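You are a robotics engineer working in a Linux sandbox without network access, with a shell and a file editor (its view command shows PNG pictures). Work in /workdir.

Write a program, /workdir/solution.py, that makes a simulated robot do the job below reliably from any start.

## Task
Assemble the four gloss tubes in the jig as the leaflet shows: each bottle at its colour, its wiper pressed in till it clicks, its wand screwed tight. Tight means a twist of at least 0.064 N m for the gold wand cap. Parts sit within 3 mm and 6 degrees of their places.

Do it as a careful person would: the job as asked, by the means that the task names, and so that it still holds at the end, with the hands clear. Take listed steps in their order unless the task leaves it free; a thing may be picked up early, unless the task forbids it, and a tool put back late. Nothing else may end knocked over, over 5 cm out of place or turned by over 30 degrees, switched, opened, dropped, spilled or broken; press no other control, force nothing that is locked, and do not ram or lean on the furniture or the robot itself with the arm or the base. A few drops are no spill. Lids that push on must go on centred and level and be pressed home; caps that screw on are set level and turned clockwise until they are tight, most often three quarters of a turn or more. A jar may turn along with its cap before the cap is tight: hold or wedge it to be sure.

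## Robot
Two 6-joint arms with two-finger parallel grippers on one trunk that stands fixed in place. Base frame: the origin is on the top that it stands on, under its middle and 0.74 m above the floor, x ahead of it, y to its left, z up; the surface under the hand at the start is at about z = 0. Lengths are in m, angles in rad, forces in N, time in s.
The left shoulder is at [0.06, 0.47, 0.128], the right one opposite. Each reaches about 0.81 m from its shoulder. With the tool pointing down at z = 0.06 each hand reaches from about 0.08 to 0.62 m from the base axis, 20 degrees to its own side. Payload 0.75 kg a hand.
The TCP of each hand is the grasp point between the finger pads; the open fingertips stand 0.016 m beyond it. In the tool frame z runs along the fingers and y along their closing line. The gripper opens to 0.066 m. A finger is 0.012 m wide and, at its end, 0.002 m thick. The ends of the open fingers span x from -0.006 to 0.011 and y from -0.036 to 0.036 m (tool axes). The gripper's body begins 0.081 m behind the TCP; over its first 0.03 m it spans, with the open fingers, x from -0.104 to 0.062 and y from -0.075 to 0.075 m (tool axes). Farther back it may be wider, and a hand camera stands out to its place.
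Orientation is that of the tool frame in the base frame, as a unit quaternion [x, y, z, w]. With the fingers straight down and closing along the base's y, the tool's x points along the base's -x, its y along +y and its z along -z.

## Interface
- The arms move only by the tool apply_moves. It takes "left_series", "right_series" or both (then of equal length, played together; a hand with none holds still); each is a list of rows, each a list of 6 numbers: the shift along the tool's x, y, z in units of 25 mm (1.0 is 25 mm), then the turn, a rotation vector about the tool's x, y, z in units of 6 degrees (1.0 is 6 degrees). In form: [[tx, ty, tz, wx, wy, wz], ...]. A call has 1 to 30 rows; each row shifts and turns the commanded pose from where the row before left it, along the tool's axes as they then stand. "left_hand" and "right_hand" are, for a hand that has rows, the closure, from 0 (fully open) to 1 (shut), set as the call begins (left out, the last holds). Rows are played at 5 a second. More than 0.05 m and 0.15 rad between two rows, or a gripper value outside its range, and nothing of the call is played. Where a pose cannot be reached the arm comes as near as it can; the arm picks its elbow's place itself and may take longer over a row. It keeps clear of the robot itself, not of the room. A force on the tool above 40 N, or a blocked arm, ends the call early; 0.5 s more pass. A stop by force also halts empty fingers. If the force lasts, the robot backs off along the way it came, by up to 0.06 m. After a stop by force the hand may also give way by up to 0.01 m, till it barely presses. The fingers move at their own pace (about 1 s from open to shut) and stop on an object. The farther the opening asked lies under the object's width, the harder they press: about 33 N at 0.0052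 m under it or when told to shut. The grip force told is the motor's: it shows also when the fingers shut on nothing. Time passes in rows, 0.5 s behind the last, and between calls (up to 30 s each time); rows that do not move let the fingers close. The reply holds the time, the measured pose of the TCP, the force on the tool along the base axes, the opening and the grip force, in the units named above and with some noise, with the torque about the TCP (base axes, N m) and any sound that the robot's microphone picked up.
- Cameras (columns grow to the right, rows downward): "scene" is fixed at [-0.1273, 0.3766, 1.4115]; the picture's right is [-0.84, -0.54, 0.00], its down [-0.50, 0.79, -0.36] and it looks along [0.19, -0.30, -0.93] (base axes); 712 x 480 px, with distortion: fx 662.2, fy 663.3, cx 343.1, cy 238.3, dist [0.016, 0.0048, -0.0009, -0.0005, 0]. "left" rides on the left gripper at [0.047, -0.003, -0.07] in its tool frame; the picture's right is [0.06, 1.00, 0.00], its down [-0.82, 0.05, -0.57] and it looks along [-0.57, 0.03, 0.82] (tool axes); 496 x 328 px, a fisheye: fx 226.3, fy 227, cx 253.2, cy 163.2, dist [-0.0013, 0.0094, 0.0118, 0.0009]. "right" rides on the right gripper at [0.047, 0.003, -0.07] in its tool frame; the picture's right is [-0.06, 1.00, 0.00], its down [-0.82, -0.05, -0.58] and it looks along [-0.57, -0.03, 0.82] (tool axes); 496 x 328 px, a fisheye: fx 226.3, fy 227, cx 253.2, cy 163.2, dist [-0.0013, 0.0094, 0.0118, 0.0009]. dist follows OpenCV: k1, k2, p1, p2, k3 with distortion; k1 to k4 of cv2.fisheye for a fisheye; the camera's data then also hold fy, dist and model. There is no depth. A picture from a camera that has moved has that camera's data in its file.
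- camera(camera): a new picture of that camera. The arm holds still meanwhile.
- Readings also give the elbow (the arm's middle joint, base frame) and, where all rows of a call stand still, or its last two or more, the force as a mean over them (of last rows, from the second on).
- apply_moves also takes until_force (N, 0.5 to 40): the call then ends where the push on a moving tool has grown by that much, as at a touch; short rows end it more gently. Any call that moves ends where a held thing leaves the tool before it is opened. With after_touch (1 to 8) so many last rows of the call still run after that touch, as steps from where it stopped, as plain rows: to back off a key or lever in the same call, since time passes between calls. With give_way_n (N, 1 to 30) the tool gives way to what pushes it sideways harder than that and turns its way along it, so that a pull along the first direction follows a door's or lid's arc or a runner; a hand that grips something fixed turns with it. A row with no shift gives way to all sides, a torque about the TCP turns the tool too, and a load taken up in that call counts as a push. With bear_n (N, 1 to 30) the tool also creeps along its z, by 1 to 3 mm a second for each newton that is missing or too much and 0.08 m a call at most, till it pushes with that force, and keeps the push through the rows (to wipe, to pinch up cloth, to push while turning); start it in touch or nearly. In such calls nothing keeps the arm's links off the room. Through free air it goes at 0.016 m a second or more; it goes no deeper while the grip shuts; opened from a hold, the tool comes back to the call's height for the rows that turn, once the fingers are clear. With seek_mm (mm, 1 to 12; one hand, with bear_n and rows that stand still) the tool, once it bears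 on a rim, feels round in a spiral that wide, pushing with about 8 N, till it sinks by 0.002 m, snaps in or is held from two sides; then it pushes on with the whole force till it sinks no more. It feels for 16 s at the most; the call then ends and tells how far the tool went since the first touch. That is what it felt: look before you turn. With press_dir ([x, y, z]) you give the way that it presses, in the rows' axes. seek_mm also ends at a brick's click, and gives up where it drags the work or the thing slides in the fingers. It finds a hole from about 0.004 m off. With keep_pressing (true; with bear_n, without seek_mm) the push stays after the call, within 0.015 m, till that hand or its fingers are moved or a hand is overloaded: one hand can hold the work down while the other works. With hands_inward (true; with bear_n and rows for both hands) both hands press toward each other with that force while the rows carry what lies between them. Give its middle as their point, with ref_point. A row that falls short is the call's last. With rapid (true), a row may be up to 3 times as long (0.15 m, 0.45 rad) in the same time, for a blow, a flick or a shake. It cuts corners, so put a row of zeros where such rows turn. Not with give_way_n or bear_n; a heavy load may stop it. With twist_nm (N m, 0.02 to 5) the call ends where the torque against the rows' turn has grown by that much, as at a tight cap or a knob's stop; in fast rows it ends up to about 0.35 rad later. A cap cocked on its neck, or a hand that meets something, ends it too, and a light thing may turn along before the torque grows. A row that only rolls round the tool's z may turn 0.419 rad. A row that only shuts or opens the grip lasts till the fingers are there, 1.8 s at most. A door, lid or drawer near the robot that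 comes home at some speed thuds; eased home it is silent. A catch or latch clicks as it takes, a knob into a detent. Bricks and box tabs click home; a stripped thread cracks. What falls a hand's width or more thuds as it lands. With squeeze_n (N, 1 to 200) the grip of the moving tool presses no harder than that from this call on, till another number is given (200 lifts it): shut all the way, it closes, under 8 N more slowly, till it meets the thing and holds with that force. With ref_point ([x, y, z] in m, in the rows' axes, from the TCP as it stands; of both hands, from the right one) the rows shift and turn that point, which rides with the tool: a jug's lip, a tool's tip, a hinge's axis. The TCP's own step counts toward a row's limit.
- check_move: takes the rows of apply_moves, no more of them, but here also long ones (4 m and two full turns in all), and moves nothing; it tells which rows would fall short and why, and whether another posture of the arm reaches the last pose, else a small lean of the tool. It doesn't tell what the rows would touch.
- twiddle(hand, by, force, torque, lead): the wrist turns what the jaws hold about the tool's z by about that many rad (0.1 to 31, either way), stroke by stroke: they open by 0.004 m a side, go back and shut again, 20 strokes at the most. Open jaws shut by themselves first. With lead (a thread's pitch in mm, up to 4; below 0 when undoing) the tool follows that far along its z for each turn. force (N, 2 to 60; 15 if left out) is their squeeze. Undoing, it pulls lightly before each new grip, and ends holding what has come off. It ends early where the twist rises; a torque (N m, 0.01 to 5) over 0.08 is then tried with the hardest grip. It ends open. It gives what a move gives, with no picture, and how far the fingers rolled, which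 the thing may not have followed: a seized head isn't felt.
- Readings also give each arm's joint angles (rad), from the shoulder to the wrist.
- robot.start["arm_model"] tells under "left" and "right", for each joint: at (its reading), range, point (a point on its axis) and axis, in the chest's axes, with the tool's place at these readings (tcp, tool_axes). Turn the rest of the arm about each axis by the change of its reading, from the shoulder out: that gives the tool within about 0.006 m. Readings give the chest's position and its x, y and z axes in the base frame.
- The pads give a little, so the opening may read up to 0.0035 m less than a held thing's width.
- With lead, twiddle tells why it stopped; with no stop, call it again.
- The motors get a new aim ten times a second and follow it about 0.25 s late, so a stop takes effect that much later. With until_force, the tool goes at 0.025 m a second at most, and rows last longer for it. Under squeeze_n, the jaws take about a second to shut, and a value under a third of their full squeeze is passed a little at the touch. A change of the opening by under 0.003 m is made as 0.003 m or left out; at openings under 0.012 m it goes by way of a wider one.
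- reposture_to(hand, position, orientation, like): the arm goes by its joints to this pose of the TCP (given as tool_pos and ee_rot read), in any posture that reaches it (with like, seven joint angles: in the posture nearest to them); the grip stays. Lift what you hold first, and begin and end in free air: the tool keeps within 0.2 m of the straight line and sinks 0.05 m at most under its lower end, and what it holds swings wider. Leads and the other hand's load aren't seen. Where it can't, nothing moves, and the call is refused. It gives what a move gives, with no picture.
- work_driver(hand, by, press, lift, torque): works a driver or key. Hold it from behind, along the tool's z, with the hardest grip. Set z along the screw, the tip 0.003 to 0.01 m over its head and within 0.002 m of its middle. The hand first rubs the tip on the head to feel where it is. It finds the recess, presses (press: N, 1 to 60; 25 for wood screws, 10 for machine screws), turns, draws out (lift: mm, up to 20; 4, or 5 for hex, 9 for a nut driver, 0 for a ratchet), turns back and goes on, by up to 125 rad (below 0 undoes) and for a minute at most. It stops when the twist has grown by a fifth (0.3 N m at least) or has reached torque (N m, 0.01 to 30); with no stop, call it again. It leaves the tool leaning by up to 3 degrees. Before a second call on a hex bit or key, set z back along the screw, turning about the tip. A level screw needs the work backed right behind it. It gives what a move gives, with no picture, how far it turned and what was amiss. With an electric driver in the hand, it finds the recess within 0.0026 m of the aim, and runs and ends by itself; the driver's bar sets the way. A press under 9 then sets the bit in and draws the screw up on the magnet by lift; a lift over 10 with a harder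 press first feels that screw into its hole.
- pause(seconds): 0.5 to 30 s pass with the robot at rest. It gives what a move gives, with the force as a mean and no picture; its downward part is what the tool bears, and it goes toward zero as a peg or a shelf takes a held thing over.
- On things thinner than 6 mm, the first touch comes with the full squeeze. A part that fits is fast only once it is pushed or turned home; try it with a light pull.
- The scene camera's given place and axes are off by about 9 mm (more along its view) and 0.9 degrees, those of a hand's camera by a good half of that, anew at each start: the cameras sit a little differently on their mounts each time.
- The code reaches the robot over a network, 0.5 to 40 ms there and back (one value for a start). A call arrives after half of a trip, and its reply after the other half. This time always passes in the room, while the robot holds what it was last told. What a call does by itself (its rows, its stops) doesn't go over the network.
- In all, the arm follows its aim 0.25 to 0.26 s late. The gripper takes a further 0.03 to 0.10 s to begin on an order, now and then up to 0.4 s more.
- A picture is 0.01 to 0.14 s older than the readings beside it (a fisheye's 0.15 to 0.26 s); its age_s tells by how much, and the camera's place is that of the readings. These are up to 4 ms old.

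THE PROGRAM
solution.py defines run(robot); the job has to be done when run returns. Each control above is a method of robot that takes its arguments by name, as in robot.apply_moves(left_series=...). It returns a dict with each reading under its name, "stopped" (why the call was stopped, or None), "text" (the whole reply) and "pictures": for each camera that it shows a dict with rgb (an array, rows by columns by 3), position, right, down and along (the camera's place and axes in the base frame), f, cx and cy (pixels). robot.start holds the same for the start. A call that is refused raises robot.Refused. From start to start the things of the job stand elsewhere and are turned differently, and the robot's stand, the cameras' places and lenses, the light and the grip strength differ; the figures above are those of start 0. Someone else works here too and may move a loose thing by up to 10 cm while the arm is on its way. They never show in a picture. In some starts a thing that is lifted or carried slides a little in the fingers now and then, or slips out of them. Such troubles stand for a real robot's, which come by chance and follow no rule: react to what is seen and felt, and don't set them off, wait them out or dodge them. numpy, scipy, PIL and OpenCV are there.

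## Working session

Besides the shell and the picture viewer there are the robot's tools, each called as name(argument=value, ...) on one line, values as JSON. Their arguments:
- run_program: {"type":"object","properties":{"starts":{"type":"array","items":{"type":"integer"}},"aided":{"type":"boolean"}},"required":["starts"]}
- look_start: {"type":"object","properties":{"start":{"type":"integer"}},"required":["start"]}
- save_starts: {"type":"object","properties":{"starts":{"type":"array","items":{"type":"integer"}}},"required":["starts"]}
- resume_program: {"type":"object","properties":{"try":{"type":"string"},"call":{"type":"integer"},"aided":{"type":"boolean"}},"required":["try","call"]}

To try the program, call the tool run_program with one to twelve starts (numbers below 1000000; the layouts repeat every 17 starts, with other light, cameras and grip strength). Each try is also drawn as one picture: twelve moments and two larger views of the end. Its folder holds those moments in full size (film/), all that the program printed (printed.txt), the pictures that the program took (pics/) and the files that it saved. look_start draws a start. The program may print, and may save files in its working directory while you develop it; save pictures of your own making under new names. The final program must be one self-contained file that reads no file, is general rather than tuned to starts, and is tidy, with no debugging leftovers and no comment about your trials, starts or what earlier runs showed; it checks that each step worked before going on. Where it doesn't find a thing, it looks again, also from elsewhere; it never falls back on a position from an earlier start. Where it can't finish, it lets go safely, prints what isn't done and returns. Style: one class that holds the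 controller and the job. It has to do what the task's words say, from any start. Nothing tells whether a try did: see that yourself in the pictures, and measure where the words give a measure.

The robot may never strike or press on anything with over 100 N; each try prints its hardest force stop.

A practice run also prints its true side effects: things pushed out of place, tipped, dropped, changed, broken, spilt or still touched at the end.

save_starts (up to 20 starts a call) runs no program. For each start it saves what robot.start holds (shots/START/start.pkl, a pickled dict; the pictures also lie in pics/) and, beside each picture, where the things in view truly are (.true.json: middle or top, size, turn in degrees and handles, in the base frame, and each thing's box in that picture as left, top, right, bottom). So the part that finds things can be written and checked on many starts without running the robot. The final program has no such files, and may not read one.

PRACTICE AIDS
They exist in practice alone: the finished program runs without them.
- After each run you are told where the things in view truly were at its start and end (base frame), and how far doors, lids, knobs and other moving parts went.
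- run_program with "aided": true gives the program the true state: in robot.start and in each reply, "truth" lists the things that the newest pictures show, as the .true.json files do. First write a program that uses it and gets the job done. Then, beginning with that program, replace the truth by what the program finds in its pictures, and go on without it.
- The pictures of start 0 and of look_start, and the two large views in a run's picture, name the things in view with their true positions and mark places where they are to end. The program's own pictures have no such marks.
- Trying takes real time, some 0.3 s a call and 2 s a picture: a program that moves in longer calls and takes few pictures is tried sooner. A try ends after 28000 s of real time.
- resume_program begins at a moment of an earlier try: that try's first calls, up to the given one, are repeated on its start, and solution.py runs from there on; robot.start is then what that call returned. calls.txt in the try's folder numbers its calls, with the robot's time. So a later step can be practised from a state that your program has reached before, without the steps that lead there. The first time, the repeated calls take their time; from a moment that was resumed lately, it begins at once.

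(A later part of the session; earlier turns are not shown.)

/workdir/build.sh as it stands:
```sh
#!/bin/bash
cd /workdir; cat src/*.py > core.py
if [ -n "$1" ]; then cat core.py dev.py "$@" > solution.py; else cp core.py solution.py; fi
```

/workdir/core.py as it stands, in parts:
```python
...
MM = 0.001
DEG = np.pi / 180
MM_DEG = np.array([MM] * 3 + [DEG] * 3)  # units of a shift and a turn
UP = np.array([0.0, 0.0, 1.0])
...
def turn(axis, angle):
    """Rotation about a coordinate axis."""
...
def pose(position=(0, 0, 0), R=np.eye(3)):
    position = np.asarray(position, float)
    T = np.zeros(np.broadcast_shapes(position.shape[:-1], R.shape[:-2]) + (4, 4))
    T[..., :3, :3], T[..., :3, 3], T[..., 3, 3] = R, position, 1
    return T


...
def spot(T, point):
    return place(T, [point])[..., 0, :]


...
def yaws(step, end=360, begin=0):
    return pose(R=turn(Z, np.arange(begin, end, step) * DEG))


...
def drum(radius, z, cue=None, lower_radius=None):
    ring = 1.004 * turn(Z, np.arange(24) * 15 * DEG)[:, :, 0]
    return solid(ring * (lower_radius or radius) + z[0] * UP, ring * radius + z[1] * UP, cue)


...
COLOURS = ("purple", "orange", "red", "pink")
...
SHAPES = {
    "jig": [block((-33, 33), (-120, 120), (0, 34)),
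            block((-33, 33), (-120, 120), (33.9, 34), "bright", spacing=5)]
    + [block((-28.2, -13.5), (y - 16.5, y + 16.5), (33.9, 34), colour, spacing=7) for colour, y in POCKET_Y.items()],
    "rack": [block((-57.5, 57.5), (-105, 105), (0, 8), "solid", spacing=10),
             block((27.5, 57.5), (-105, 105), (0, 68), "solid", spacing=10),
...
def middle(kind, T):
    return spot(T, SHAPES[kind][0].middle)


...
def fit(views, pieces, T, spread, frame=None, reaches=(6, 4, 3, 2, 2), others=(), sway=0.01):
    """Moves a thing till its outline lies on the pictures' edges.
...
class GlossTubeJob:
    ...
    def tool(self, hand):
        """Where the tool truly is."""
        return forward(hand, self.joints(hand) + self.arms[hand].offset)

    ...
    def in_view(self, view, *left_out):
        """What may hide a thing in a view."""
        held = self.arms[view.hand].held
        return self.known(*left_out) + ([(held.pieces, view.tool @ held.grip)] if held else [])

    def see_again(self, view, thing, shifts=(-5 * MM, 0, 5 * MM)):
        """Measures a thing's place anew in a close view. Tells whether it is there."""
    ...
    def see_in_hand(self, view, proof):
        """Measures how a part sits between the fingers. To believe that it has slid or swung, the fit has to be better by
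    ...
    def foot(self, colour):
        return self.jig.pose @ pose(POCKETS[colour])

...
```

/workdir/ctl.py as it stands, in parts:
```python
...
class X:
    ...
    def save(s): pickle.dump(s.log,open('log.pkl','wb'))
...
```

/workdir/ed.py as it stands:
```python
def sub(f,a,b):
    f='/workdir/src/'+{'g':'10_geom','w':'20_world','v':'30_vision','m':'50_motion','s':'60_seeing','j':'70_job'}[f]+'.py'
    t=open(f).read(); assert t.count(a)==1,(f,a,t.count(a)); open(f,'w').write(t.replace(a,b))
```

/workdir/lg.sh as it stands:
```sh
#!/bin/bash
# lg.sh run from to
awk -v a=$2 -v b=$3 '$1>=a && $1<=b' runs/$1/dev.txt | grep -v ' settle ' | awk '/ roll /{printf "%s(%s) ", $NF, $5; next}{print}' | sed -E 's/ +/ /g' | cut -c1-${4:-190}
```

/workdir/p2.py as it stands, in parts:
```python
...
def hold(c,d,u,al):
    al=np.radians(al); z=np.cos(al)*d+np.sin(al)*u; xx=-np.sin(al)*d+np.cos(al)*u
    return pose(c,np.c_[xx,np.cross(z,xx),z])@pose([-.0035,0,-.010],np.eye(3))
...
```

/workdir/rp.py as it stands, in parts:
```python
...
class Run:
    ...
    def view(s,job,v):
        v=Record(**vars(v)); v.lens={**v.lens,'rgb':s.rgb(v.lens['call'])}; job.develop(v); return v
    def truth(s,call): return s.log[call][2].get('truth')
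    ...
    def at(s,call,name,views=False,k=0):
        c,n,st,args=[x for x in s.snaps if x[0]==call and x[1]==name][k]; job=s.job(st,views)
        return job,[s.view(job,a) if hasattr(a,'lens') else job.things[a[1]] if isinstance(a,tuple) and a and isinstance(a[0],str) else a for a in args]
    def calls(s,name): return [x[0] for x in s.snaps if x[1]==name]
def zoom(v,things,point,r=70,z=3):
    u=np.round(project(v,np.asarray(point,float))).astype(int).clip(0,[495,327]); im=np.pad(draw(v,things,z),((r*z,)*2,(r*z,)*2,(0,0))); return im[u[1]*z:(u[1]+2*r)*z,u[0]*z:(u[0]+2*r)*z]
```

View /workdir/viz/y5.png

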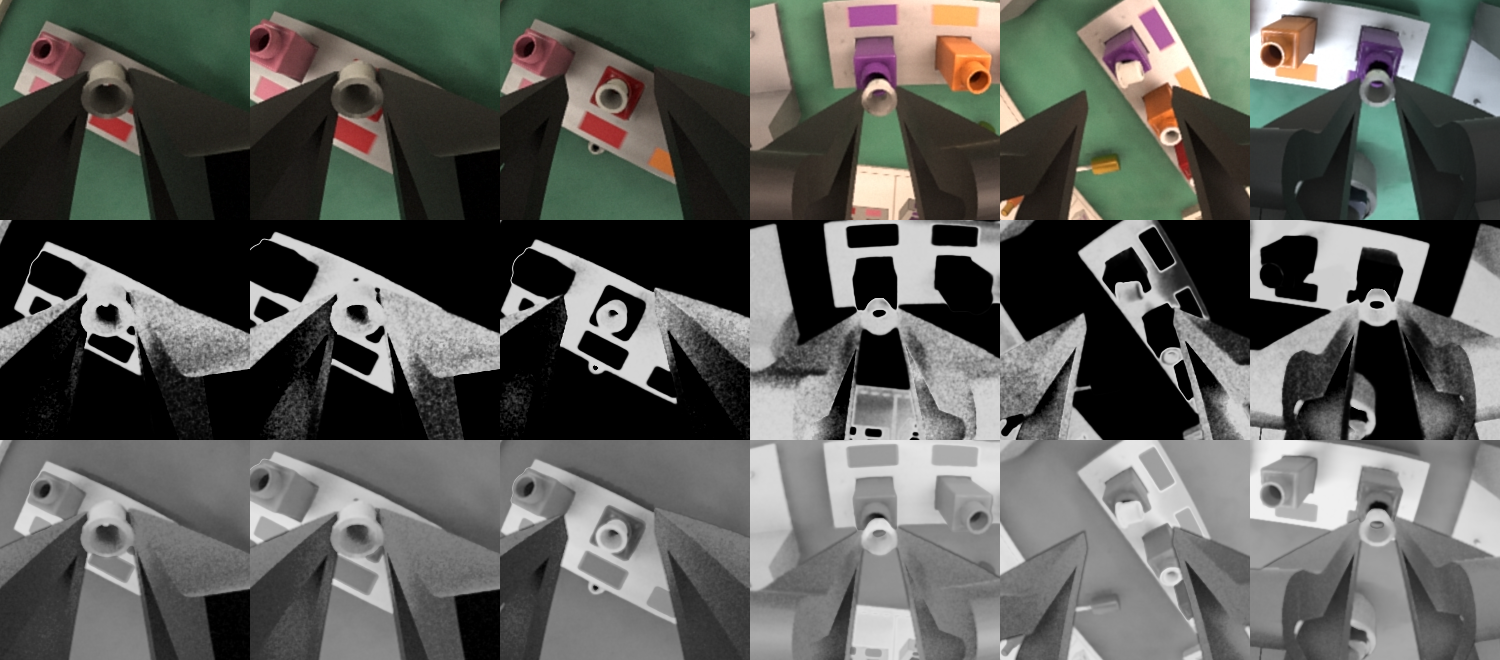

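```bash
cd /workdir && cp -r src src_015 && python - <<'E'
from ed import sub
sub('v','CUES = (*COLOURS, "gold", "solid", "bright", "dark")','CUES = (*COLOURS, "gold", "solid", "bright", "dark", "white")')
sub('v','bright=level, dark=4 - level)','bright=level, dark=4 - level, white=cues["plain"] + 0.6 * level)')
E
./build.sh; cat > y6.py <<'E'
from rp import *
import core,sys,collections
def shape(a,b): return [drum(6,(0,11.3),a),drum(7.9,(11.3,12.5),b),drum(5.25,(12.4,12.5),"dark"),drum(3,(0,0.1),"dark")]
V={'old':shape('solid','bright'),'wb':shape('white','bright'),'ww':shape('white','white')}
res=collections.defaultdict(list)
for name in sorted(os.path.basename(d) for d in glob.glob('runs/015_start*')) if (os:=__import__('os')) else 0:
    R=Run(name)
    for c,n,st,args in R.snaps:
        if n=='see_again':
            job=R.job(st); th=job.things[args[1][1]]
            if th.kind!='wiper': continue
            v=R.view(job,args[0]); T0=th.pose; line=[]
            W=[t for t in R.truth(v.lens['call']) if 'wiper' in t['name']]
            c0=spot(T0,[0,0,.00625]); t=min(W,key=lambda t:norm(t['centre']-c0)) if W else None
            ok=t is not None and norm(t['centre']-c0)<.012
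            for k,p in V.items():
                th.pieces,th.pose=p,T0; sh=args[2] if len(args)>2 else (-5*MM,0,5*MM)
                fits=[]; plain=core.fit
                def f(*a,**kw): r=plain(*a,**kw); fits.append(r); return r
                core.fit=f; job.see_again(v,th,sh); core.fit=plain; b=max(fits,key=lambda r:r.share)
                res[k,ok,len(sh)>1].append((b.share,*((spot(b.pose,[0,0,.00625])-t['centre'])*1e3 if ok else (0,0,0)),t['tilt'] if ok else 0,t['centre'][2]*1e3 if ok else 0))
for k in sorted(res):
    a=np.array(res[k]); print(k,len(a),'share',np.percentile(a[:,0],[0,5,25,50,100]),'sd',a[:,1:4].std(0))
A=[np.array(res[k,True,True]) for k in V]
for i in np.argsort(A[0][:,0])[:14]: print([x[i,:4] for x in A],A[0][i,4:])
print('diff',(A[2]-A[0])[:,1:4].std(0),(A[2]-A[0])[:,1:4].mean(0))
E
OMP_NUM_THREADS=1 timeout 550 python y6.py
```

```text
('old', np.False_, False) 1 share [0.29 0.29 0.29 0.29 0.29] sd [0. 0. 0.]
('old', np.False_, True) 4 share [0.11 0.14 0.27 0.35 0.37] sd [0. 0. 0.]
('old', np.True_, False) 4 share [0.72 0.73 0.77 0.83 0.9 ] sd [2.03 0.77 0.02]
('old', np.True_, True) 87 share [0.38 0.51 0.7  0.8  0.92] sd [3.37 1.4  0.35]
('wb', np.False_, False) 1 share [0.38 0.38 0.38 0.38 0.38] sd [0. 0. 0.]
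('wb', np.False_, True) 4 share [0.11 0.14 0.26 0.34 0.39] sd [0. 0. 0.]
('wb', np.True_, False) 4 share [0.72 0.73 0.77 0.83 0.9 ] sd [2.04 0.77 0.02]
('wb', np.True_, True) 87 share [0.38 0.53 0.7  0.81 0.92] sd [3.4  1.4  0.32]
('ww', np.False_, False) 1 share [0.38 0.38 0.38 0.38 0.38] sd [0. 0. 0.]
('ww', np.False_, True) 4 share [0.09 0.11 0.23 0.34 0.42] sd [0. 0. 0.]
('ww', np.True_, False) 4 share [0.72 0.73 0.77 0.83 0.9 ] sd [2.04 0.77 0.02]
('ww', np.True_, True) 87 share [0.38 0.54 0.7  0.8  0.92] sd [3.39 1.38 0.34]
[array([ 0.38, 10.86,  3.7 ,  0.47]), array([ 0.38, 10.86,  3.7 ,  0.47]), array([ 0.38, 10.73,  4.  ,  0.58])] [0. 6.]
[array([ 0.39, -4.77, -0.1 ,  0.55]), array([ 0.41, -6.16, -0.23,  0.14]), array([ 0.53, -6.8 , -0.35, -1.17])] [80.  6.]
[array([ 0.47, -5.36, -0.06, -0.08]), array([ 0.47, -5.36, -0.06, -0.08]), array([ 0.47, -5.36, -0.06, -0.07])] [0. 6.]
[array([ 0.5 , -4.87, -0.62,  0.34]), array([ 0.6 , -4.53, -0.61, -0.3 ]), array([ 0.6 , -4.49, -0.62, -0.33])] [80.  6.]
[array([ 0.51, -1.96,  0.91, -0.15]), array([ 0.51, -1.96,  0.91, -0.15]), array([ 0.51, -1.96,  0.91, -0.15])] [ 0. 14.]
[array([ 0.53, 11.1 ,  4.9 ,  0.24]), array([ 0.53, 11.1 ,  4.9 ,  0.24]), array([ 0.55, 10.35,  4.26,  0.24])] [0. 6.]
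[array([ 0.55,  1.57, -0.25,  0.88]), array([ 0.53,  1.51, -0.29,  0.81]), array([ 0.55,  0.99, -1.26, -0.6 ])] [80.  6.]
[array([ 0.56, -6.41, -0.9 ,  0.96]), array([ 0.56, -6.47, -0.94,  0.96]), array([ 0.65, -6.5 , -0.88,  1.1 ])] [80.  6.]
[array([0.56, 3.62, 2.98, 0.93]), array([0.61, 3.96, 3.18, 0.29]), array([0.65, 3.98, 3.15, 0.31])] [ 0. 14.]
[array([ 0.57,  1.67, -0.07,  0.77]), array([0.57, 1.95, 0.15, 1.06]), array([ 0.56,  1.23, -0.18,  0.62])] [80.  6.]
[array([0.58, 4.7 , 0.66, 0.39]), array([0.58, 4.7 , 0.66, 0.39]), array([0.58, 4.7 , 0.65, 0.38])] [0. 6.]
[array([ 0.61,  2.96, -2.04,  1.17]), array([ 0.81,  3.74, -1.94,  0.17]), array([ 0.8 ,  3.67, -1.94,  0.24])] [ 0. 14.]
[array([ 0.62, 10.58,  4.18,  0.25]), array([ 0.62, 10.58,  4.18,  0.25]), array([ 0.64, 10.57,  3.91,  0.26])] [0. 6.]
[array([ 0.63, -5.25, -1.12,  0.7 ]), array([ 0.63, -5.26, -1.07,  0.7 ]), array([ 0.63, -5.25, -1.12,  0.69])] [80.  6.]
diff [0.27 0.15 0.29] [-0.03 -0.01 -0.06]
```

```bash
cd /workdir && cat > y7.py <<'E'
from rp import *
import core,sys,collections,os,time,pickle
W=[drum(6,(0,11.3),'white'),drum(7.9,(11.3,12.5),'white'),drum(5.25,(12.4,12.5),"dark"),drum(3,(0,0.1),"dark")]
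def perched(foot):
    S=[]
    for tilt in (0,28,48,70,95):
        S+=list(foot@yaws(30 if tilt else 360)@pose((69.25+9*np.sin(tilt*DEG))*MM*UP,turn(Y,tilt*DEG))@pose(-6.25*MM*UP))
    return S
out=[];ims=[]
for name in sorted(os.path.basename(d) for d in glob.glob('runs/015_start*')):
    R=Run(name); last={}
    for c,n,st,args in R.snaps:
        if n=='seated' and args[3] in (2,3):
            job=R.job(st); v=R.view(job,args[0]); col,foot=args[1],args[2]
            tr=R.truth(v.lens['call']); b=[t for t in tr if col in t['name']]
            if not b: continue
            w=[t for t in tr if 'wiper' in t['name'] and norm((np.array(t['centre'])-b[0]['centre'])[:2])<.008]
            tt=w[0]['tilt'] if w else -1
            if 0<=tt<10 and len(out)%3: out.append(0); continue
            job.jig.pieces=SHAPES['jig']; others=job.in_view(v)+[(SHAPES[col],foot)]
            t0=time.time(); S=perched(foot)
            F=[fit([v],W,T,np.array([1.2,1.2,1,6,6,6])*MM_DEG,pose(spot(T,[0,0,.00625])),(4,3,2),others) for T in S]
            f=max(F,key=lambda f:f.share); tilt=np.degrees(np.arccos(f.pose[2,2])); az=np.degrees(np.arctan2(f.pose[1,2],f.pose[0,2]))
            rel=(spot(f.pose,[0,0,.00625])-spot(foot,[0,0,.0365])-(np.array(w[0]['centre'])-b[0]['centre'] if w else 0))*1e3
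            print(name[4:],c,col,'true %.0f'%tt,'fit %.0f az %.0f sh %.2f/%d'%(tilt,az,f.share,f.shown),'upright %.2f'%F[0].share,rel.round(1)); out.append(0)
            if tt>10 and len(ims)<24:
                im=zoom(v,[(W,f.pose)],spot(foot,[0,0,.075]),36,3); cv2.putText(im,'%d t%.0f/%.0f'%(c,tilt,tt),(3,14),0,.5,(255,255,0),1); ims.append(im)
ims+=[0*ims[0]]*(-len(ims)%8)
Image.fromarray(np.vstack([np.hstack(ims[i:i+8]) for i in range(0,len(ims),8)])).save('viz/y7.png')
E
OMP_NUM_THREADS=1 timeout 550 python y7.py
```

```text
start0 319 purple true 0 fit 1 az -68 sh 0.78/50 upright 0.78 [ 0.3  0.1 -0.1]
start0 441 pink true 0 fit 1 az -65 sh 0.84/50 upright 0.84 [-0.1  0.1 -0.2]
start0 476 red true 0 fit 1 az -47 sh 0.91/50 upright 0.91 [ 0.2 -0.1 -0.3]
start11 308 orange true 0 fit 0 az 89 sh 0.91/50 upright 0.91 [ 0.  -0.  -0.2]
start11 683 orange true 0 fit 0 az 33 sh 0.91/50 upright 0.91 [ 0.2 -0.  -0.3]
start12 329 orange true 0 fit 0 az 133 sh 0.91/50 upright 0.91 [-0.1  0.1 -0.3]
start12 354 red true 40 fit 40 az -95 sh 0.66/67 upright 0.33 [-0.1 -1.2  1.7]
start12 358 red true 40 fit 36 az -94 sh 0.76/55 upright 0.23 [-0.1 -0.1 -0.8]
start12 381 red true 58 fit 53 az -90 sh 0.61/68 upright 0.23 [0.5 0.5 0.4]
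start12 435 orange true 0 fit 0 az 173 sh 0.91/50 upright 0.91 [-0.   0.1 -0.4]
start12 454 red true 52 fit 50 az -90 sh 0.66/68 upright 0.19 [-0.1 -0.2  0.4]
start12 460 red true 52 fit 50 az -90 sh 0.64/69 upright 0.18 [-0.4  0.1  0.2]
start12 486 red true 0 fit 0 az 83 sh 0.85/50 upright 0.85 [-0.1 -0.1 -0.2]
start15 294 purple true 45 fit 49 az 176 sh 0.61/70 upright 0.14 [0.6 0.1 1.3]
start15 297 purple true 45 fit 48 az 176 sh 0.77/70 upright 0.14 [0.4 0.1 1.3]
start15 315 purple true -1 fit 28 az -91 sh 0.35/50 upright 0.29 [ 0.1 -0.1 37.1]
start15 353 purple true 0 fit 1 az -113 sh 0.91/50 upright 0.91 [ 0.  -0.3 -0.3]
start15 840 purple true 0 fit 0 az 112 sh 0.91/50 upright 0.91 [ 0.2  0.  -0.3]
start3 312 purple true 46 fit 44 az -27 sh 0.59/69 upright 0.15 [-0.1 -0.4  1.7]
start3 315 purple true 46 fit 44 az -26 sh 0.55/69 upright 0.16 [-0.1 -0.4  1.6]
start3 348 purple true 89 fit 93 az 1 sh 0.51/83 upright 0.15 [0.1 0.2 0.8]
start3 423 orange true 0 fit 1 az -157 sh 0.87/50 upright 0.87 [ 0.  -0.2 -0.1]
start3 490 purple true 99 fit 95 az 60 sh 0.52/80 upright 0.22 [ 1.8 -2.3  0.5]
start3 497 purple true 99 fit 95 az 61 sh 0.56/79 upright 0.27 [ 1.6 -2.4  0.5]
start3 530 purple true 90 fit 72 az -24 sh 0.53/70 upright 0.14 [ 1.9 -0.8  0.2]
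start3 533 purple true 90 fit 72 az -26 sh 0.54/70 upright 0.16 [ 1.9 -0.8  0.4]
start3 539 purple true 90 fit 94 az 62 sh 0.48/77 upright 0.26 [ 1.6 -1.9  0.6]
start3 568 purple true 104 fit 74 az -37 sh 0.53/70 upright 0.21 [ 2.8 -2.1  0.3]
start3 572 purple true 104 fit 72 az -37 sh 0.49/71 upright 0.27 [ 2.7 -2.2  0.3]
start3 580 purple true 104 fit 72 az -52 sh 0.48/71 upright 0.24 [ 2.7 -2.4  0. ]
start3 605 purple true 100 fit 98 az -30 sh 0.69/78 upright 0.18 [ 0.3 -0.3  0.2]
start3 609 orange true 0 fit 1 az 135 sh 0.90/50 upright 0.90 [-0.1 -0.2 -0.2]
start3 651 purple true 104 fit 99 az -25 sh 0.77/78 upright 0.25 [-0.  -0.3  0. ]
start3 669 purple true 106 fit 73 az -33 sh 0.43/72 upright 0.14 [ 2.6 -2.1  0.1]
start3 690 purple true 106 fit 94 az 147 sh 0.40/84 upright 0.16 [ 1.1 -1.   0.6]
start3 710 purple true 104 fit 96 az -28 sh 0.51/78 upright 0.20 [ 0.5 -0.3  0.5]
start4 398 orange true 48 fit 46 az 1 sh 0.66/69 upright 0.13 [-0.3  0.2  1.3]
start4 401 orange true 48 fit 46 az 2 sh 0.69/68 upright 0.13 [-0.1  0.   1.5]
start4 428 orange true 55 fit 49 az -9 sh 0.71/66 upright 0.31 [0.  0.6 0.2]
start4 580 red true 31 fit 26 az -161 sh 0.72/53 upright 0.29 [-0.3  0.7 -0. ]
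start4 584 red true 31 fit 28 az -152 sh 0.79/53 upright 0.65 [ 1.1  1.2 -0. ]
start4 603 red true 30 fit 29 az -160 sh 0.75/51 upright 0.25 [ 0.2 -0.   0.1]
start4 972 orange true 55 fit 53 az -9 sh 0.65/71 upright 0.16 [0.4 0.6 0.5]
start4 978 orange true 55 fit 52 az -9 sh 0.59/73 upright 0.19 [0.3 0.6 0.5]
start4 1012 orange true 59 fit 54 az 2 sh 0.79/66 upright 0.32 [-0.   0.2  0.1]
start4 1016 orange true 59 fit 51 az 1 sh 0.74/65 upright 0.25 [-0.2 -0.1  0.4]
start4 1025 orange true 59 fit 50 az 2 sh 0.74/66 upright 0.29 [-0.1  0.   0.2]
start4 1057 orange true 59 fit 92 az -4 sh 0.64/77 upright 0.27 [-2.  -0.1  2.4]
start4 1060 orange true 59 fit 50 az -2 sh 0.76/62 upright 0.41 [ 0.2 -0.1  0.2]
start4 1066 orange true 59 fit 50 az -2 sh 0.72/64 upright 0.35 [ 0.2 -0.   0.2]
start4 1091 orange true 59 fit 57 az 1 sh 0.65/70 upright 0.22 [ 1.  -0.2  0.4]
start4 1095 red true 30 fit 29 az -177 sh 0.91/50 upright 0.76 [ 0.8 -0.3 -0.1]
start4 1112 red true 42 fit 35 az -123 sh 0.81/52 upright 0.27 [-0.1  0.  -1. ]
start4 1119 red true 42 fit 37 az -125 sh 0.70/57 upright 0.21 [-0.5  0.3 -1. ]
start4 1142 red true 45 fit 35 az -120 sh 0.79/51 upright 0.33 [ 1.  -0.3 -1. ]
start4 1145 red true 45 fit 46 az -123 sh 0.75/66 upright 0.30 [0.8 0.3 1.4]
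start4 1151 red true 45 fit 49 az -123 sh 0.71/69 upright 0.17 [0.8 0.1 1.5]
start4 1173 red true 47 fit 45 az -123 sh 0.74/63 upright 0.31 [1.1 0.2 1.4]
start4 1176 orange true 59 fit 56 az 1 sh 0.66/69 upright 0.16 [0.1 0.  0.4]
start4 1196 orange true 23 fit 28 az 60 sh 0.88/55 upright 0.75 [ 0.1 -0.4  1.1]
start4 1208 red true 46 fit 46 az -124 sh 0.71/69 upright 0.27 [-0.2 -0.1  1.6]
start4 1223 red true 45 fit 36 az -138 sh 0.80/55 upright 0.36 [ 1.4 -0.4 -1. ]
start5 290 purple true 0 fit 0 az 136 sh 0.85/50 upright 0.85 [-0.1  0.1 -0.3]
start5 341 orange true 39 fit 35 az 50 sh 0.84/52 upright 0.27 [-0.3 -0.1 -0.9]
start5 344 orange true 39 fit 35 az 50 sh 0.82/52 upright 0.29 [-0.1 -0.1 -0.8]
start5 376 orange true 0 fit 1 az 135 sh 0.82/50 upright 0.82 [-0.5  0.2 -0.3]
start5 493 purple true 0 fit 1 az 168 sh 0.89/50 upright 0.89 [-0.4 -0.  -0.3]
start5 537 pink true 0 fit 23 az 131 sh 0.92/56 upright 0.91 [ 0.4 -1.4  3.8]
start8 279 purple true 43 fit 38 az 40 sh 0.82/54 upright 0.15 [ 0.2  0.2 -0.8]
start8 282 purple true 43 fit 37 az 39 sh 0.80/54 upright 0.17 [ 0.   0.2 -0.7]
start8 304 purple true 43 fit 40 az 0 sh 0.68/60 upright 0.31 [0.3 0.2 1.3]
start8 479 pink true 0 fit 0 az -77 sh 0.77/50 upright 0.77 [ 0.2  0.4 -0.1]
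start8 482 purple true 38 fit 37 az 2 sh 0.87/58 upright 0.60 [-0.2 -0.2  1.3]
start8 488 purple true 38 fit 38 az 3 sh 0.78/58 upright 0.64 [-0.2 -0.4  1.2]
start8 510 purple true 0 fit 1 az -82 sh 0.86/50 upright 0.86 [-0.   0.  -0.3]
start8 540 red true 0 fit 1 az -32 sh 0.91/50 upright 0.91 [ 0.3 -0.1 -0.3]
start9 331 orange true 0 fit 1 az -174 sh 0.91/50 upright 0.91 [ 0.1  0.  -0.2]
start9 358 red true 29 fit 29 az 121 sh 0.91/50 upright 0.80 [-0.9 -0.4  0.1]
start9 362 red true 29 fit 29 az 122 sh 0.75/50 upright 0.61 [-1.  -0.5  0.1]
start9 382 red true 0 fit 0 az 169 sh 0.91/50 upright 0.91 [ 0.3 -0.2 -0.2]
start9 435 orange true 0 fit 0 az 180 sh 0.91/50 upright 0.91 [ 0.2 -0.2 -0.2]
```

View /workdir/viz/y7.png

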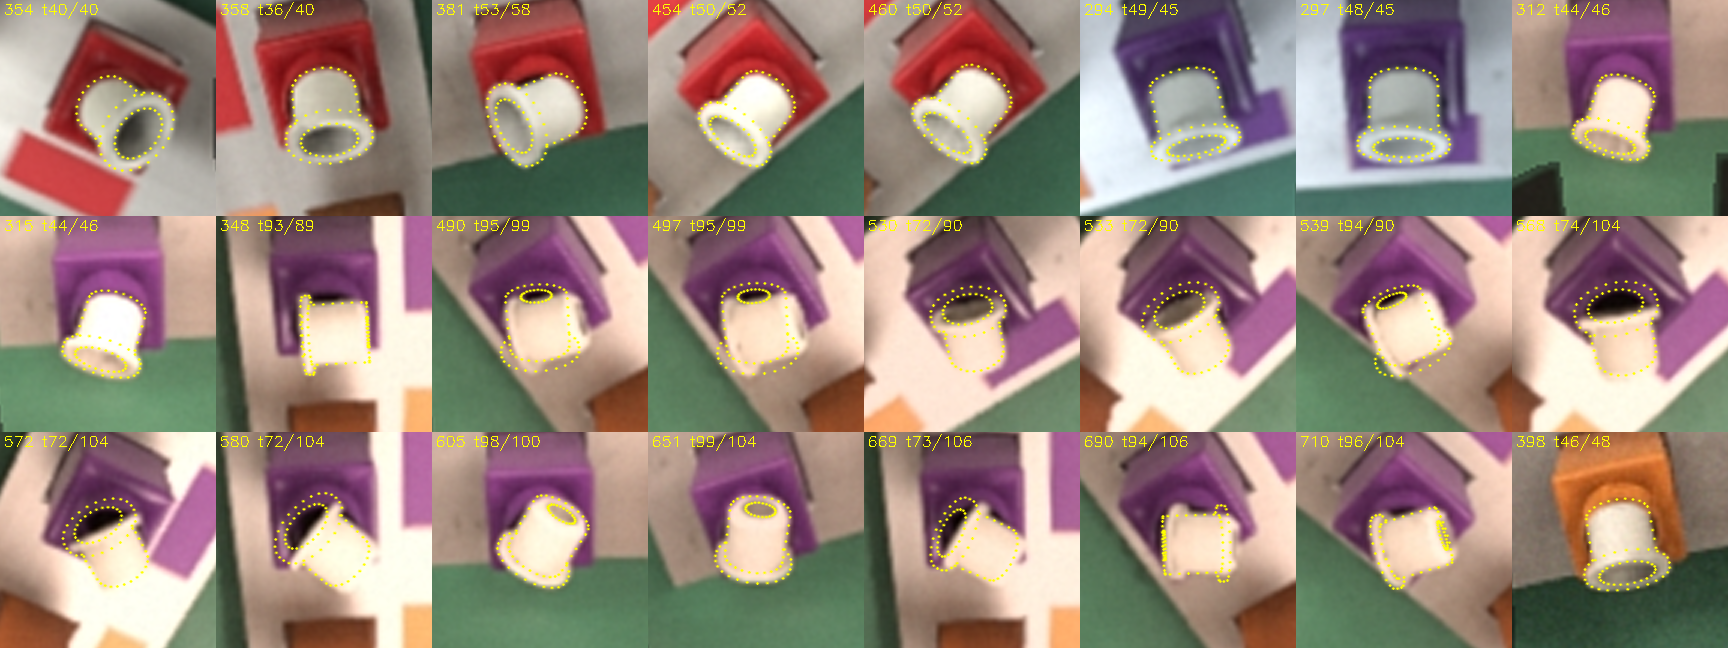

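```bash
cd /workdir && cat > y8.py <<'E'
from rp import *
import core,sys
for name,call in (('015_start4',652),('015_start11',363),('015_start15',780),('015_start16',283)):
    R=Run(name); c=max(x for x in R.calls('take_stock') if x<=call); job,_=R.at(c,'take_stock',k=-1)
    c2=min(x for x in R.calls('advance') if x>=call); 
    seen={}
    for cc in sorted(R.files):
        if call-70<cc<=call:
            for t in R.truth(cc) or []:
                if ('wiper' in t['name'] or 'wand cap' in t['name'] or 'gloss' in t['name'] or 'jig' in t['name'] or 'rack' in t['name']): seen[t['name'],tuple(np.round(np.array(t['centre'])*200))]=t
    print(name,job.stages)
    for t in seen.values(): print('   ',t['name'],np.round(np.array(t['centre'])*1e3),'tilt',t.get('tilt'),'yaw',t.get('yaw'))
    job,_=R.at(c2,'advance')
    for t in job.things:
        if t.pose is not None and (t.kind=='wiper' or t.kind in COLOURS): print('  belief',t.kind,t.seen,middle(t.kind,t.pose)*1e3,t.pose[:3,2])
E
OMP_NUM_THREADS=1 timeout 550 python y8.py 2>&1 | grep -v "276\. "
```

```text
015_start4 {'purple': 2, 'orange': 2, 'red': 2, 'pink': 1}
    capping jig [268.  73.  17.] tilt 0 yaw -90.0
    neck wiper [277.  43.  86.] tilt 55 yaw 88.0
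    gold wand cap [283. -95.  11.] tilt 90 yaw 157.0
    gold wand cap [ 307. -365.   10.] tilt 89 yaw 144.0
    neck wiper [275. 102.  84.] tilt 30 yaw -89.0
    gold wand cap [ 371. -161.   11.] tilt 90 yaw -13.0
    neck wiper [227. 102.   6.] tilt 180 yaw 110.0
    gold wand cap [ 380. -336.   11.] tilt 90 yaw -95.0
    gloss tube leaflet [539.  32. 133.] tilt 0 yaw -92.0
    wand rack [ 288. -198.   34.] tilt 0 yaw -90.0
  belief wiper False [223.74 105.6    6.85] [ 0. -0. -1.]
015_start11 {'purple': 2, 'orange': 2, 'red': 1, 'pink': 1}
    capping jig [168.  73.  17.] tilt 0 yaw -90.0
    pink gloss bottle [176. 160.  47.] tilt 0 yaw -90.0
    red gloss bottle [176. 102.  47.] tilt 0 yaw -90.0
    orange gloss bottle [176.  44.  47.] tilt 0 yaw -180.0
    purple gloss bottle [176. -14.  47.] tilt 0 yaw -90.0
    neck wiper [ 70. -51.   6.] tilt 0 yaw 44.0
    gold wand cap [ 64. 136.  11.] tilt 90 yaw -46.0
    neck wiper [176. -14.  80.] tilt 0 yaw -98.0
    gold wand cap [ 340. -247.   11.] tilt 90 yaw 28.0
    neck wiper [176.  45. 131.] tilt 1 yaw -4.0
    gold wand cap [  87. -109.   11.] tilt 90 yaw 77.0
    neck wiper [  64. -294.    6.] tilt 0 yaw -155.0
    gold wand cap [ 214. -352.   10.] tilt 88 yaw -4.0
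    gloss tube leaflet [431.  89. 133.] tilt 0 yaw -85.0
    neck wiper [175.  45. 100.] tilt 0 yaw -4.0
    wand rack [ 188. -199.   34.] tilt 0 yaw -90.0
    neck wiper [176.  44.  80.] tilt 0 yaw 6.0
    neck wiper [ 114. -106.    6.] tilt 180 yaw 7.0
    neck wiper [177. 101. 132.] tilt 1 yaw -15.0
    neck wiper [176. 102.  99.] tilt 1 yaw -15.0
    neck wiper [176. 102.  80.] tilt 0 yaw -12.0
  belief wiper True [ 118.21 -105.79    6.85] [ 0. -0. -1.]
015_start15 {'purple': 2, 'orange': 2, 'red': 2, 'pink': 1}
    capping jig [218.  23.  17.] tilt 0 yaw -90.0
    pink gloss bottle [226. 110.  47.] tilt 0 yaw -90.0
    red gloss bottle [226.  52.  47.] tilt 0 yaw -90.0
    orange gloss bottle [226.  -6.  47.] tilt 0 yaw -90.0
    purple gloss bottle [226. -64.  47.] tilt 0 yaw -180.0
    neck wiper [226.  -6.  80.] tilt 0 yaw -167.0
    gold wand cap [304.  50.  10.] tilt 88 yaw 83.0
    neck wiper [226. -64.  80.] tilt 0 yaw -153.0
    gold wand cap [ 248. -164.   18.] tilt 88 yaw 72.0
    neck wiper [219. -31.  40.] tilt 80 yaw 48.0
    gold wand cap [ 232. -352.   11.] tilt 90 yaw -141.0
    neck wiper [226.  52.  80.] tilt 0 yaw 135.0
    gold wand cap [ 311. -336.   11.] tilt 90 yaw 150.0
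    wand rack [ 238. -248.   34.] tilt 0 yaw -90.0
    gloss tube leaflet [494.  37. 133.] tilt 0 yaw -87.0
  belief wiper True [264.62  30.3    7.15] [-0.97 -0.15  0.18]
015_start16 {'purple': 1, 'orange': 1, 'red': 0, 'pink': 0}
    capping jig [268.  73.  17.] tilt 0 yaw -90.0
    pink gloss bottle [364. 163.  37.] tilt 0 yaw 87.0
    red gloss bottle [272. 102.  90.] tilt 7 yaw -90.0
    neck wiper [ 260. -145.   14.] tilt 0 yaw -109.0
    gold wand cap [ 228. -115.   15.] tilt 95 yaw 169.0
    neck wiper [ 123. -289.    6.] tilt 0 yaw -116.0
    gold wand cap [270. -70.  10.] tilt 88 yaw 173.0
    neck wiper [ 182. -215.    6.] tilt 0 yaw -85.0
    gold wand cap [360.  74.  10.] tilt 88 yaw -113.0
    neck wiper [ 167. -274.    6.] tilt 0 yaw 77.0
    gold wand cap [ 297. -320.   19.] tilt 90 yaw -167.0
    gloss tube leaflet [528.  48. 133.] tilt 0 yaw -89.0
    wand rack [ 288. -198.   34.] tilt 0 yaw -90.0
    red gloss bottle [330. 102.  28.] tilt 126 yaw -90.0
    gold wand cap [372.  69.  11.] tilt 90 yaw -23.0
  belief pink True [367.44 163.11  31.  ] [0. 0. 1.]
  belief wiper True [ 129.48 -291.49    5.65] [0. 0. 1.]
  belief wiper True [ 173.06 -275.02    5.65] [0. 0. 1.]
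  belief wiper True [ 187.87 -215.97    5.65] [0. 0. 1.]
  belief wiper True [ 264.81 -145.53   13.65] [0. 0. 1.]
  belief red False [324.59  92.89  12.  ] [0.94 0.34 0.  ]
```

```bash
cd /workdir && ./lg.sh 015_start4 196 232 170 | cut -c1-170; echo; for p in "0 536 552" "5 548 566" "11 700 718" "11 134 150"; do set -- $p; ./lg.sh 015_start$1 $2 $3 170 | grep -v "!! \(fetch\|advance\)"; echo; done
```

```text
 199 264 78 push True [-0.7 1.2 -0.1] F [-1.1 0.3 5.6]
 200 265 78 push True [-0.7 1.1 -5.9] F [ 0.7 -1.7 18.8]
 206 270 78 push True [-0.5 1.2 -0.6] F [ 2.6 -1.4 15. ]
 207 270 78 push True [-0.2 1.1 -6.3] F [ 2.1 -1.1 18.1]
 214 276 78 push True [ 1.1 -0.6 -0.3] F [0.8 0.6 6. ]
 215 277 78 push True [ 1. -0.9 -5.9] F [ 1.6 1.1 18.5]
 221 282 78 push True [-1.2 -0.1 -4.2] F [ 3.2 -0.5 16.3]
 225 285 78 push True [ 0.4 -1. -3.1] F [ 3.4 -1.3 16.1]
 226 286 78 push True [ 0.8 -0.5 -8.8] F [ 1.4 3.2 21.6]
 229 288 78 push True [-0.7 -0.2 -4.4] F [-0.3 0.8 12.9]
 230 289 78 !! advance the red bottle doesn't go in shares 
 230 289 78 recover
 231 290 78 advance red
 231 290 78 put_down left

 536 655 140 see_tube purple err [ 3.2 0.1 -0.1] tilt 0/0 yaw -0.7 sh 0.81/181 last 0.72/117 n10
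 536 655 140 seated purple 4 True sh 0.80/80 last 0.80/80 n1
 536 655 140 advance orange
 536 655 140 fetch wand
 536 655 143 take wand@[ 228. -398. 11.] right a70 h16 o38 lean25 side-15 c4.3
 539 666 144 see_again wand True err [ 1.6 0.3 -0.3] tilt 89/90 sh 0.89/147 last 0.89/147 n9
 542 669 144 see_again wand False err [ 59.6 -56.7 -0.3] tilt 89/90 sh 0.00/146 last 0.00/145 n9
 542 669 144 !! take the wand is not where it was shares 
 542 669 144 recover
 543 671 144 advance orange
 552 679 146 take_stock missing [] hints [] sh 0.73/483 last 0.18/328 n6
 552 679 146 fetch wand
 552 679 149 take wand@[ 175. -333. 11.] right a61 h23 o29 lean29 side0 c3.7

 548 655 148 advance purple
 548 655 148 fetch wand
 548 655 154 take wand@[350. -66. 11.] left a61 h16 o38 lean29 side0 c2.4
 551 664 154 see_again wand True err [-5.2 2.1 -0.8] tilt 90/90 sh 0.89/126 last 0.13/127 n9
 556 668 155 see_again wand False err [ 19.8 -82.9 -0.8] tilt 90/90 sh 0.11/142 last 0.11/142 n9
 556 668 155 !! take the wand is not where it was shares 
 556 668 155 recover
 557 670 155 advance purple

 702 1035 327 push True [-0.4 0.5 0.1] F [ 1.3 -1.3 6.1]
 703 1036 327 push True [-0.6 1.3 -5.5] F [ 0.3 -0.6 17.5]
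 704 1037 327 # None ['heard: snap']
 704 1037 327 push True [-0.9 1.5 -9.3] F [-0.1 3.1 23.8]
 705 1038 327 advance purple
 705 1038 327 fetch wand
 705 1038 333 take wand@[ 95. 156. 11.] left a70 h16 o38 lean19 side-0 c2.5
 708 1048 333 see_again wand False err [50.4 40.2 -0.7] tilt 89/90 sh 0.15/148 last 0.07/135 n9
 708 1048 333 !! take the wand is not where it was shares 
 708 1048 333 recover
 709 1049 333 advance purple
 718 1070 341 take_stock missing [] hints [] sh 0.74/454 last 0.19/259 n179
 718 1070 341 fetch wand
 718 1070 346 take wand@[ 355. -271. 11.] right a61 h16 o38 lean29 side0 c3.1

 135 201 71 push True [-2.4 0.4 -0. ] F [ 0.5 -0.7 2.8]
 139 204 71 fingers 0 -> 32.0 
 140 205 71 fingers 34 -> 34.2 
 140 205 71 !! take the orange bottle is not where it was shares 
 140 205 71 recover
 141 207 71 advance orange
 150 218 72 take_stock missing [] hints [] sh 0.72/361 last 0.44/4 n3
 150 218 72 fetch orange
 150 218 73 take orange@[ 72. 209. 31.] left a0 h55 o34 lean0 side0 c0.3
```

```bash
cd /workdir && ./lg.sh 015_start4 172 198 170 | cut -c1-170; ./lg.sh 015_start4 231 275 170 | cut -c1-170;  echo;  ./lg.sh 015_start11 122 136 170 
```

```text
 173 238 74 push True [ 2.4 1.2 -1. ] F [ 0.2 -0.8 3.7]
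 177 241 74 fingers 0 -> 23.3 
 181 246 75 see_in_hand red slid [-6.8 -0.6 4.5] [ 0.2 -9.7 -0.6] | err [ 3.9 3.5 -6. ] tilt 9/2 yaw 0.8 w23.3 sh 0.55/117 last 0.55/117 n64
 181 246 75 see_tube red err [-1.8 3.1 0.1] tilt 1/0 yaw 1.0 sh 0.73/213 last 0.73/213 n9
 185 250 76 see_in_hand red slid [-3.1 -0.1 4.4] [ 0.3 7.5 -0.6] | err [-5.5 3. -3.9] tilt 18/11 yaw 0.8 w23.3 sh 0.64/62 last 0.62/118 n64
 185 250 76 see_tube red err [-1.7 3. -0.2] tilt 1/0 yaw 1.0 sh 0.77/200 last 0.76/198 n9
 189 254 77 see_in_hand red slid [-2.9 -0.1 3.9] [ 0.3 7.5 -0.5] | err [-4.3 3.8 -4.6] tilt 0/7 yaw 0.8 w23.3 sh 0.56/121 last 0.51/118 n64
 189 254 78 see_tube red err [-1.5 3.7 0.1] tilt 0/0 yaw 1.1 sh 0.77/269 last 0.77/268 n9
 189 254 78 lower left
 191 257 78 push True [ 0.1 1. -0.3] F [-1.1 2.3 3.1]
 192 258 78 push True [ 0.1 1.5 -6.2] F [-1.8 3.7 12.6]
 231 290 78 advance red
 231 290 78 put_down left
 234 293 79 see_in_hand red slid [-4.5 -0.2 6.6] [ 0.4 7.5 -1.2] | err [-2.5 1.6 -3.5] tilt 0/7 yaw 1.7 w22.9 sh 0.62/119 last 0.62/119 n64
 238 298 79 push True [-0.2 0.5 0.8] F [1. 0. 3.]
 240 300 79 fingers 34 -> 34.0 
 241 302 79 fetch red
 241 302 80 take red@[160. 80. 31.] left a0 h55 o44 lean0 side-0 c0.1
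 244 305 80 see_again red True err [-1.1 1. -0.5] tilt 0/0 yaw 1.9 sh 0.75/134 last 0.75/134 n9
 245 306 80 fingers 34 -> 34.0 
 248 308 80 see_again red True err [-1.5 0.9 -0.2] tilt 0/0 yaw 1.4 sh 0.72/132 last 0.72/132 n9
 250 310 80 push True [ 0.9 0.5 -0.8] F [ 0.3 -0.9 3. ]
 252 312 80 fingers 0 -> 22.9 
 256 317 81 see_in_hand red slid [-2.5 -0. 0.5] [-0.4 1.2 0. ] | err [-0.6 4.4 -1. ] tilt 2/1 yaw 1.0 w22.9 sh 0.83/109 last 0.82/109 n64
 256 317 82 see_tube red err [-2.1 3.4 0. ] tilt 1/0 yaw 1.2 sh 0.84/350 last 0.84/350 n9
 259 320 83 see_in_hand red slid [-2.5 -0.1 0.4] [-0.1 1.3 0.3] | err [-1.2 3.7 -1. ] tilt 1/1 yaw 0.9 w22.9 sh 0.82/109 last 0.80/109 n64
 259 320 83 see_tube red err [-2. 3.5 -0.1] tilt 1/0 yaw 1.1 sh 0.82/326 last 0.82/326 n9
 259 320 83 lower left
 264 325 83 push True [ 0.6 0.1 -3.1] F [1.6 0.7 6.7]
 265 326 83 push True [-0.3 0.4 -0.7] F [ 1.3 -1.1 2.6]
 266 327 83 push True [-0.2 0.1 -1.7] F [ 2.5 -1.8 2.3]
 267 328 83 push True [-0.5 0.3 -2.1] F [-0.6 1.1 7. ]
 269 330 83 fingers 34 -> 34.0 
 272 332 84 see_tube red err [-1.9 3.5 -0.3] tilt 1/0 yaw 1.3 sh 0.79/458 last 0.61/108 n10
 272 332 84 seated red 1 True sh 0.64/108 last 0.64/108 n1
 272 332 84 advance pink
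 272 332 84 fetch pink
 272 332 84 take pink@[351. 214. 31.] left a0 h55 o34 lean0 side0 c0.1
 275 336 84 see_again pink True err [-4. 5.8 -0.8] tilt 0/0 yaw 0.6 sh 0.73/134 last 0.73/134 n9

 122 188 70 fingers 34 -> 34.2 
 125 190 70 see_tube purple err [4.2 0.6 0.2] tilt 0/0 yaw 0.4 sh 0.79/281 last 0.52/107 n10
 125 190 70 seated purple 1 True sh 0.59/107 last 0.59/107 n1
 125 190 70 advance orange
 125 190 70 fetch orange
 125 190 70 take orange@[ 72. 206. 31.] left a0 h55 o34 lean0 side0 c0.2
 128 194 71 see_again orange True err [ 3.4 0.3 -0.5] tilt 0/0 yaw -42.4 sh 0.37/134 last 0.37/134 n9
 128 194 71 see_again wand True err [3.1 1.6 0.5] tilt 89/88 sh 0.77/149 last 0.77/149 n1
 131 197 71 see_again orange True err [ 3.3 0. -0.6] tilt 0/0 yaw -35.7 sh 0.37/130 last 0.37/130 n9
 135 201 71 push True [-2.4 0.4 -0. ] F [ 0.5 -0.7 2.8]
```

```bash
cd /workdir && cat > y9.py <<'E'
from rp import *
import core,sys
R=Run('015_start4'); ims=[]
for c in (181,185,234,256):
    job,(v,proof)=R.at(c,'see_in_hand'); h=job.arms[v.hand].held; T0=v.tool@h.grip
    f0=fit([v],h.pieces,T0,np.array([2,.7,2,1,2,1.5])*MM_DEG,v.tool@pose(h.hold.point),(7,5,3,2,2)); print(c,f0.share,f0.shown,h.hold.tool[:3,2])
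    job.see_in_hand(v,proof); p=spot(v.tool,[3*MM,0,10*MM])
    ims.append(np.vstack([zoom(v,[(h.pieces,T)],p,65,3) for T in (T0,v.tool@h.grip)]))
Image.fromarray(np.hstack(ims)).save('viz/y9.png')
E
OMP_NUM_THREADS=1 timeout 550 python y9.py
```

```text
181 0.5009328 62 [-0.47  0.   -0.88]
185 0.4346591 116 [-0.47  0.   -0.88]
234 0.3981771 75 [-0.47  0.   -0.88]
256 0.80564696 109 [ 0.  0. -1.]
```

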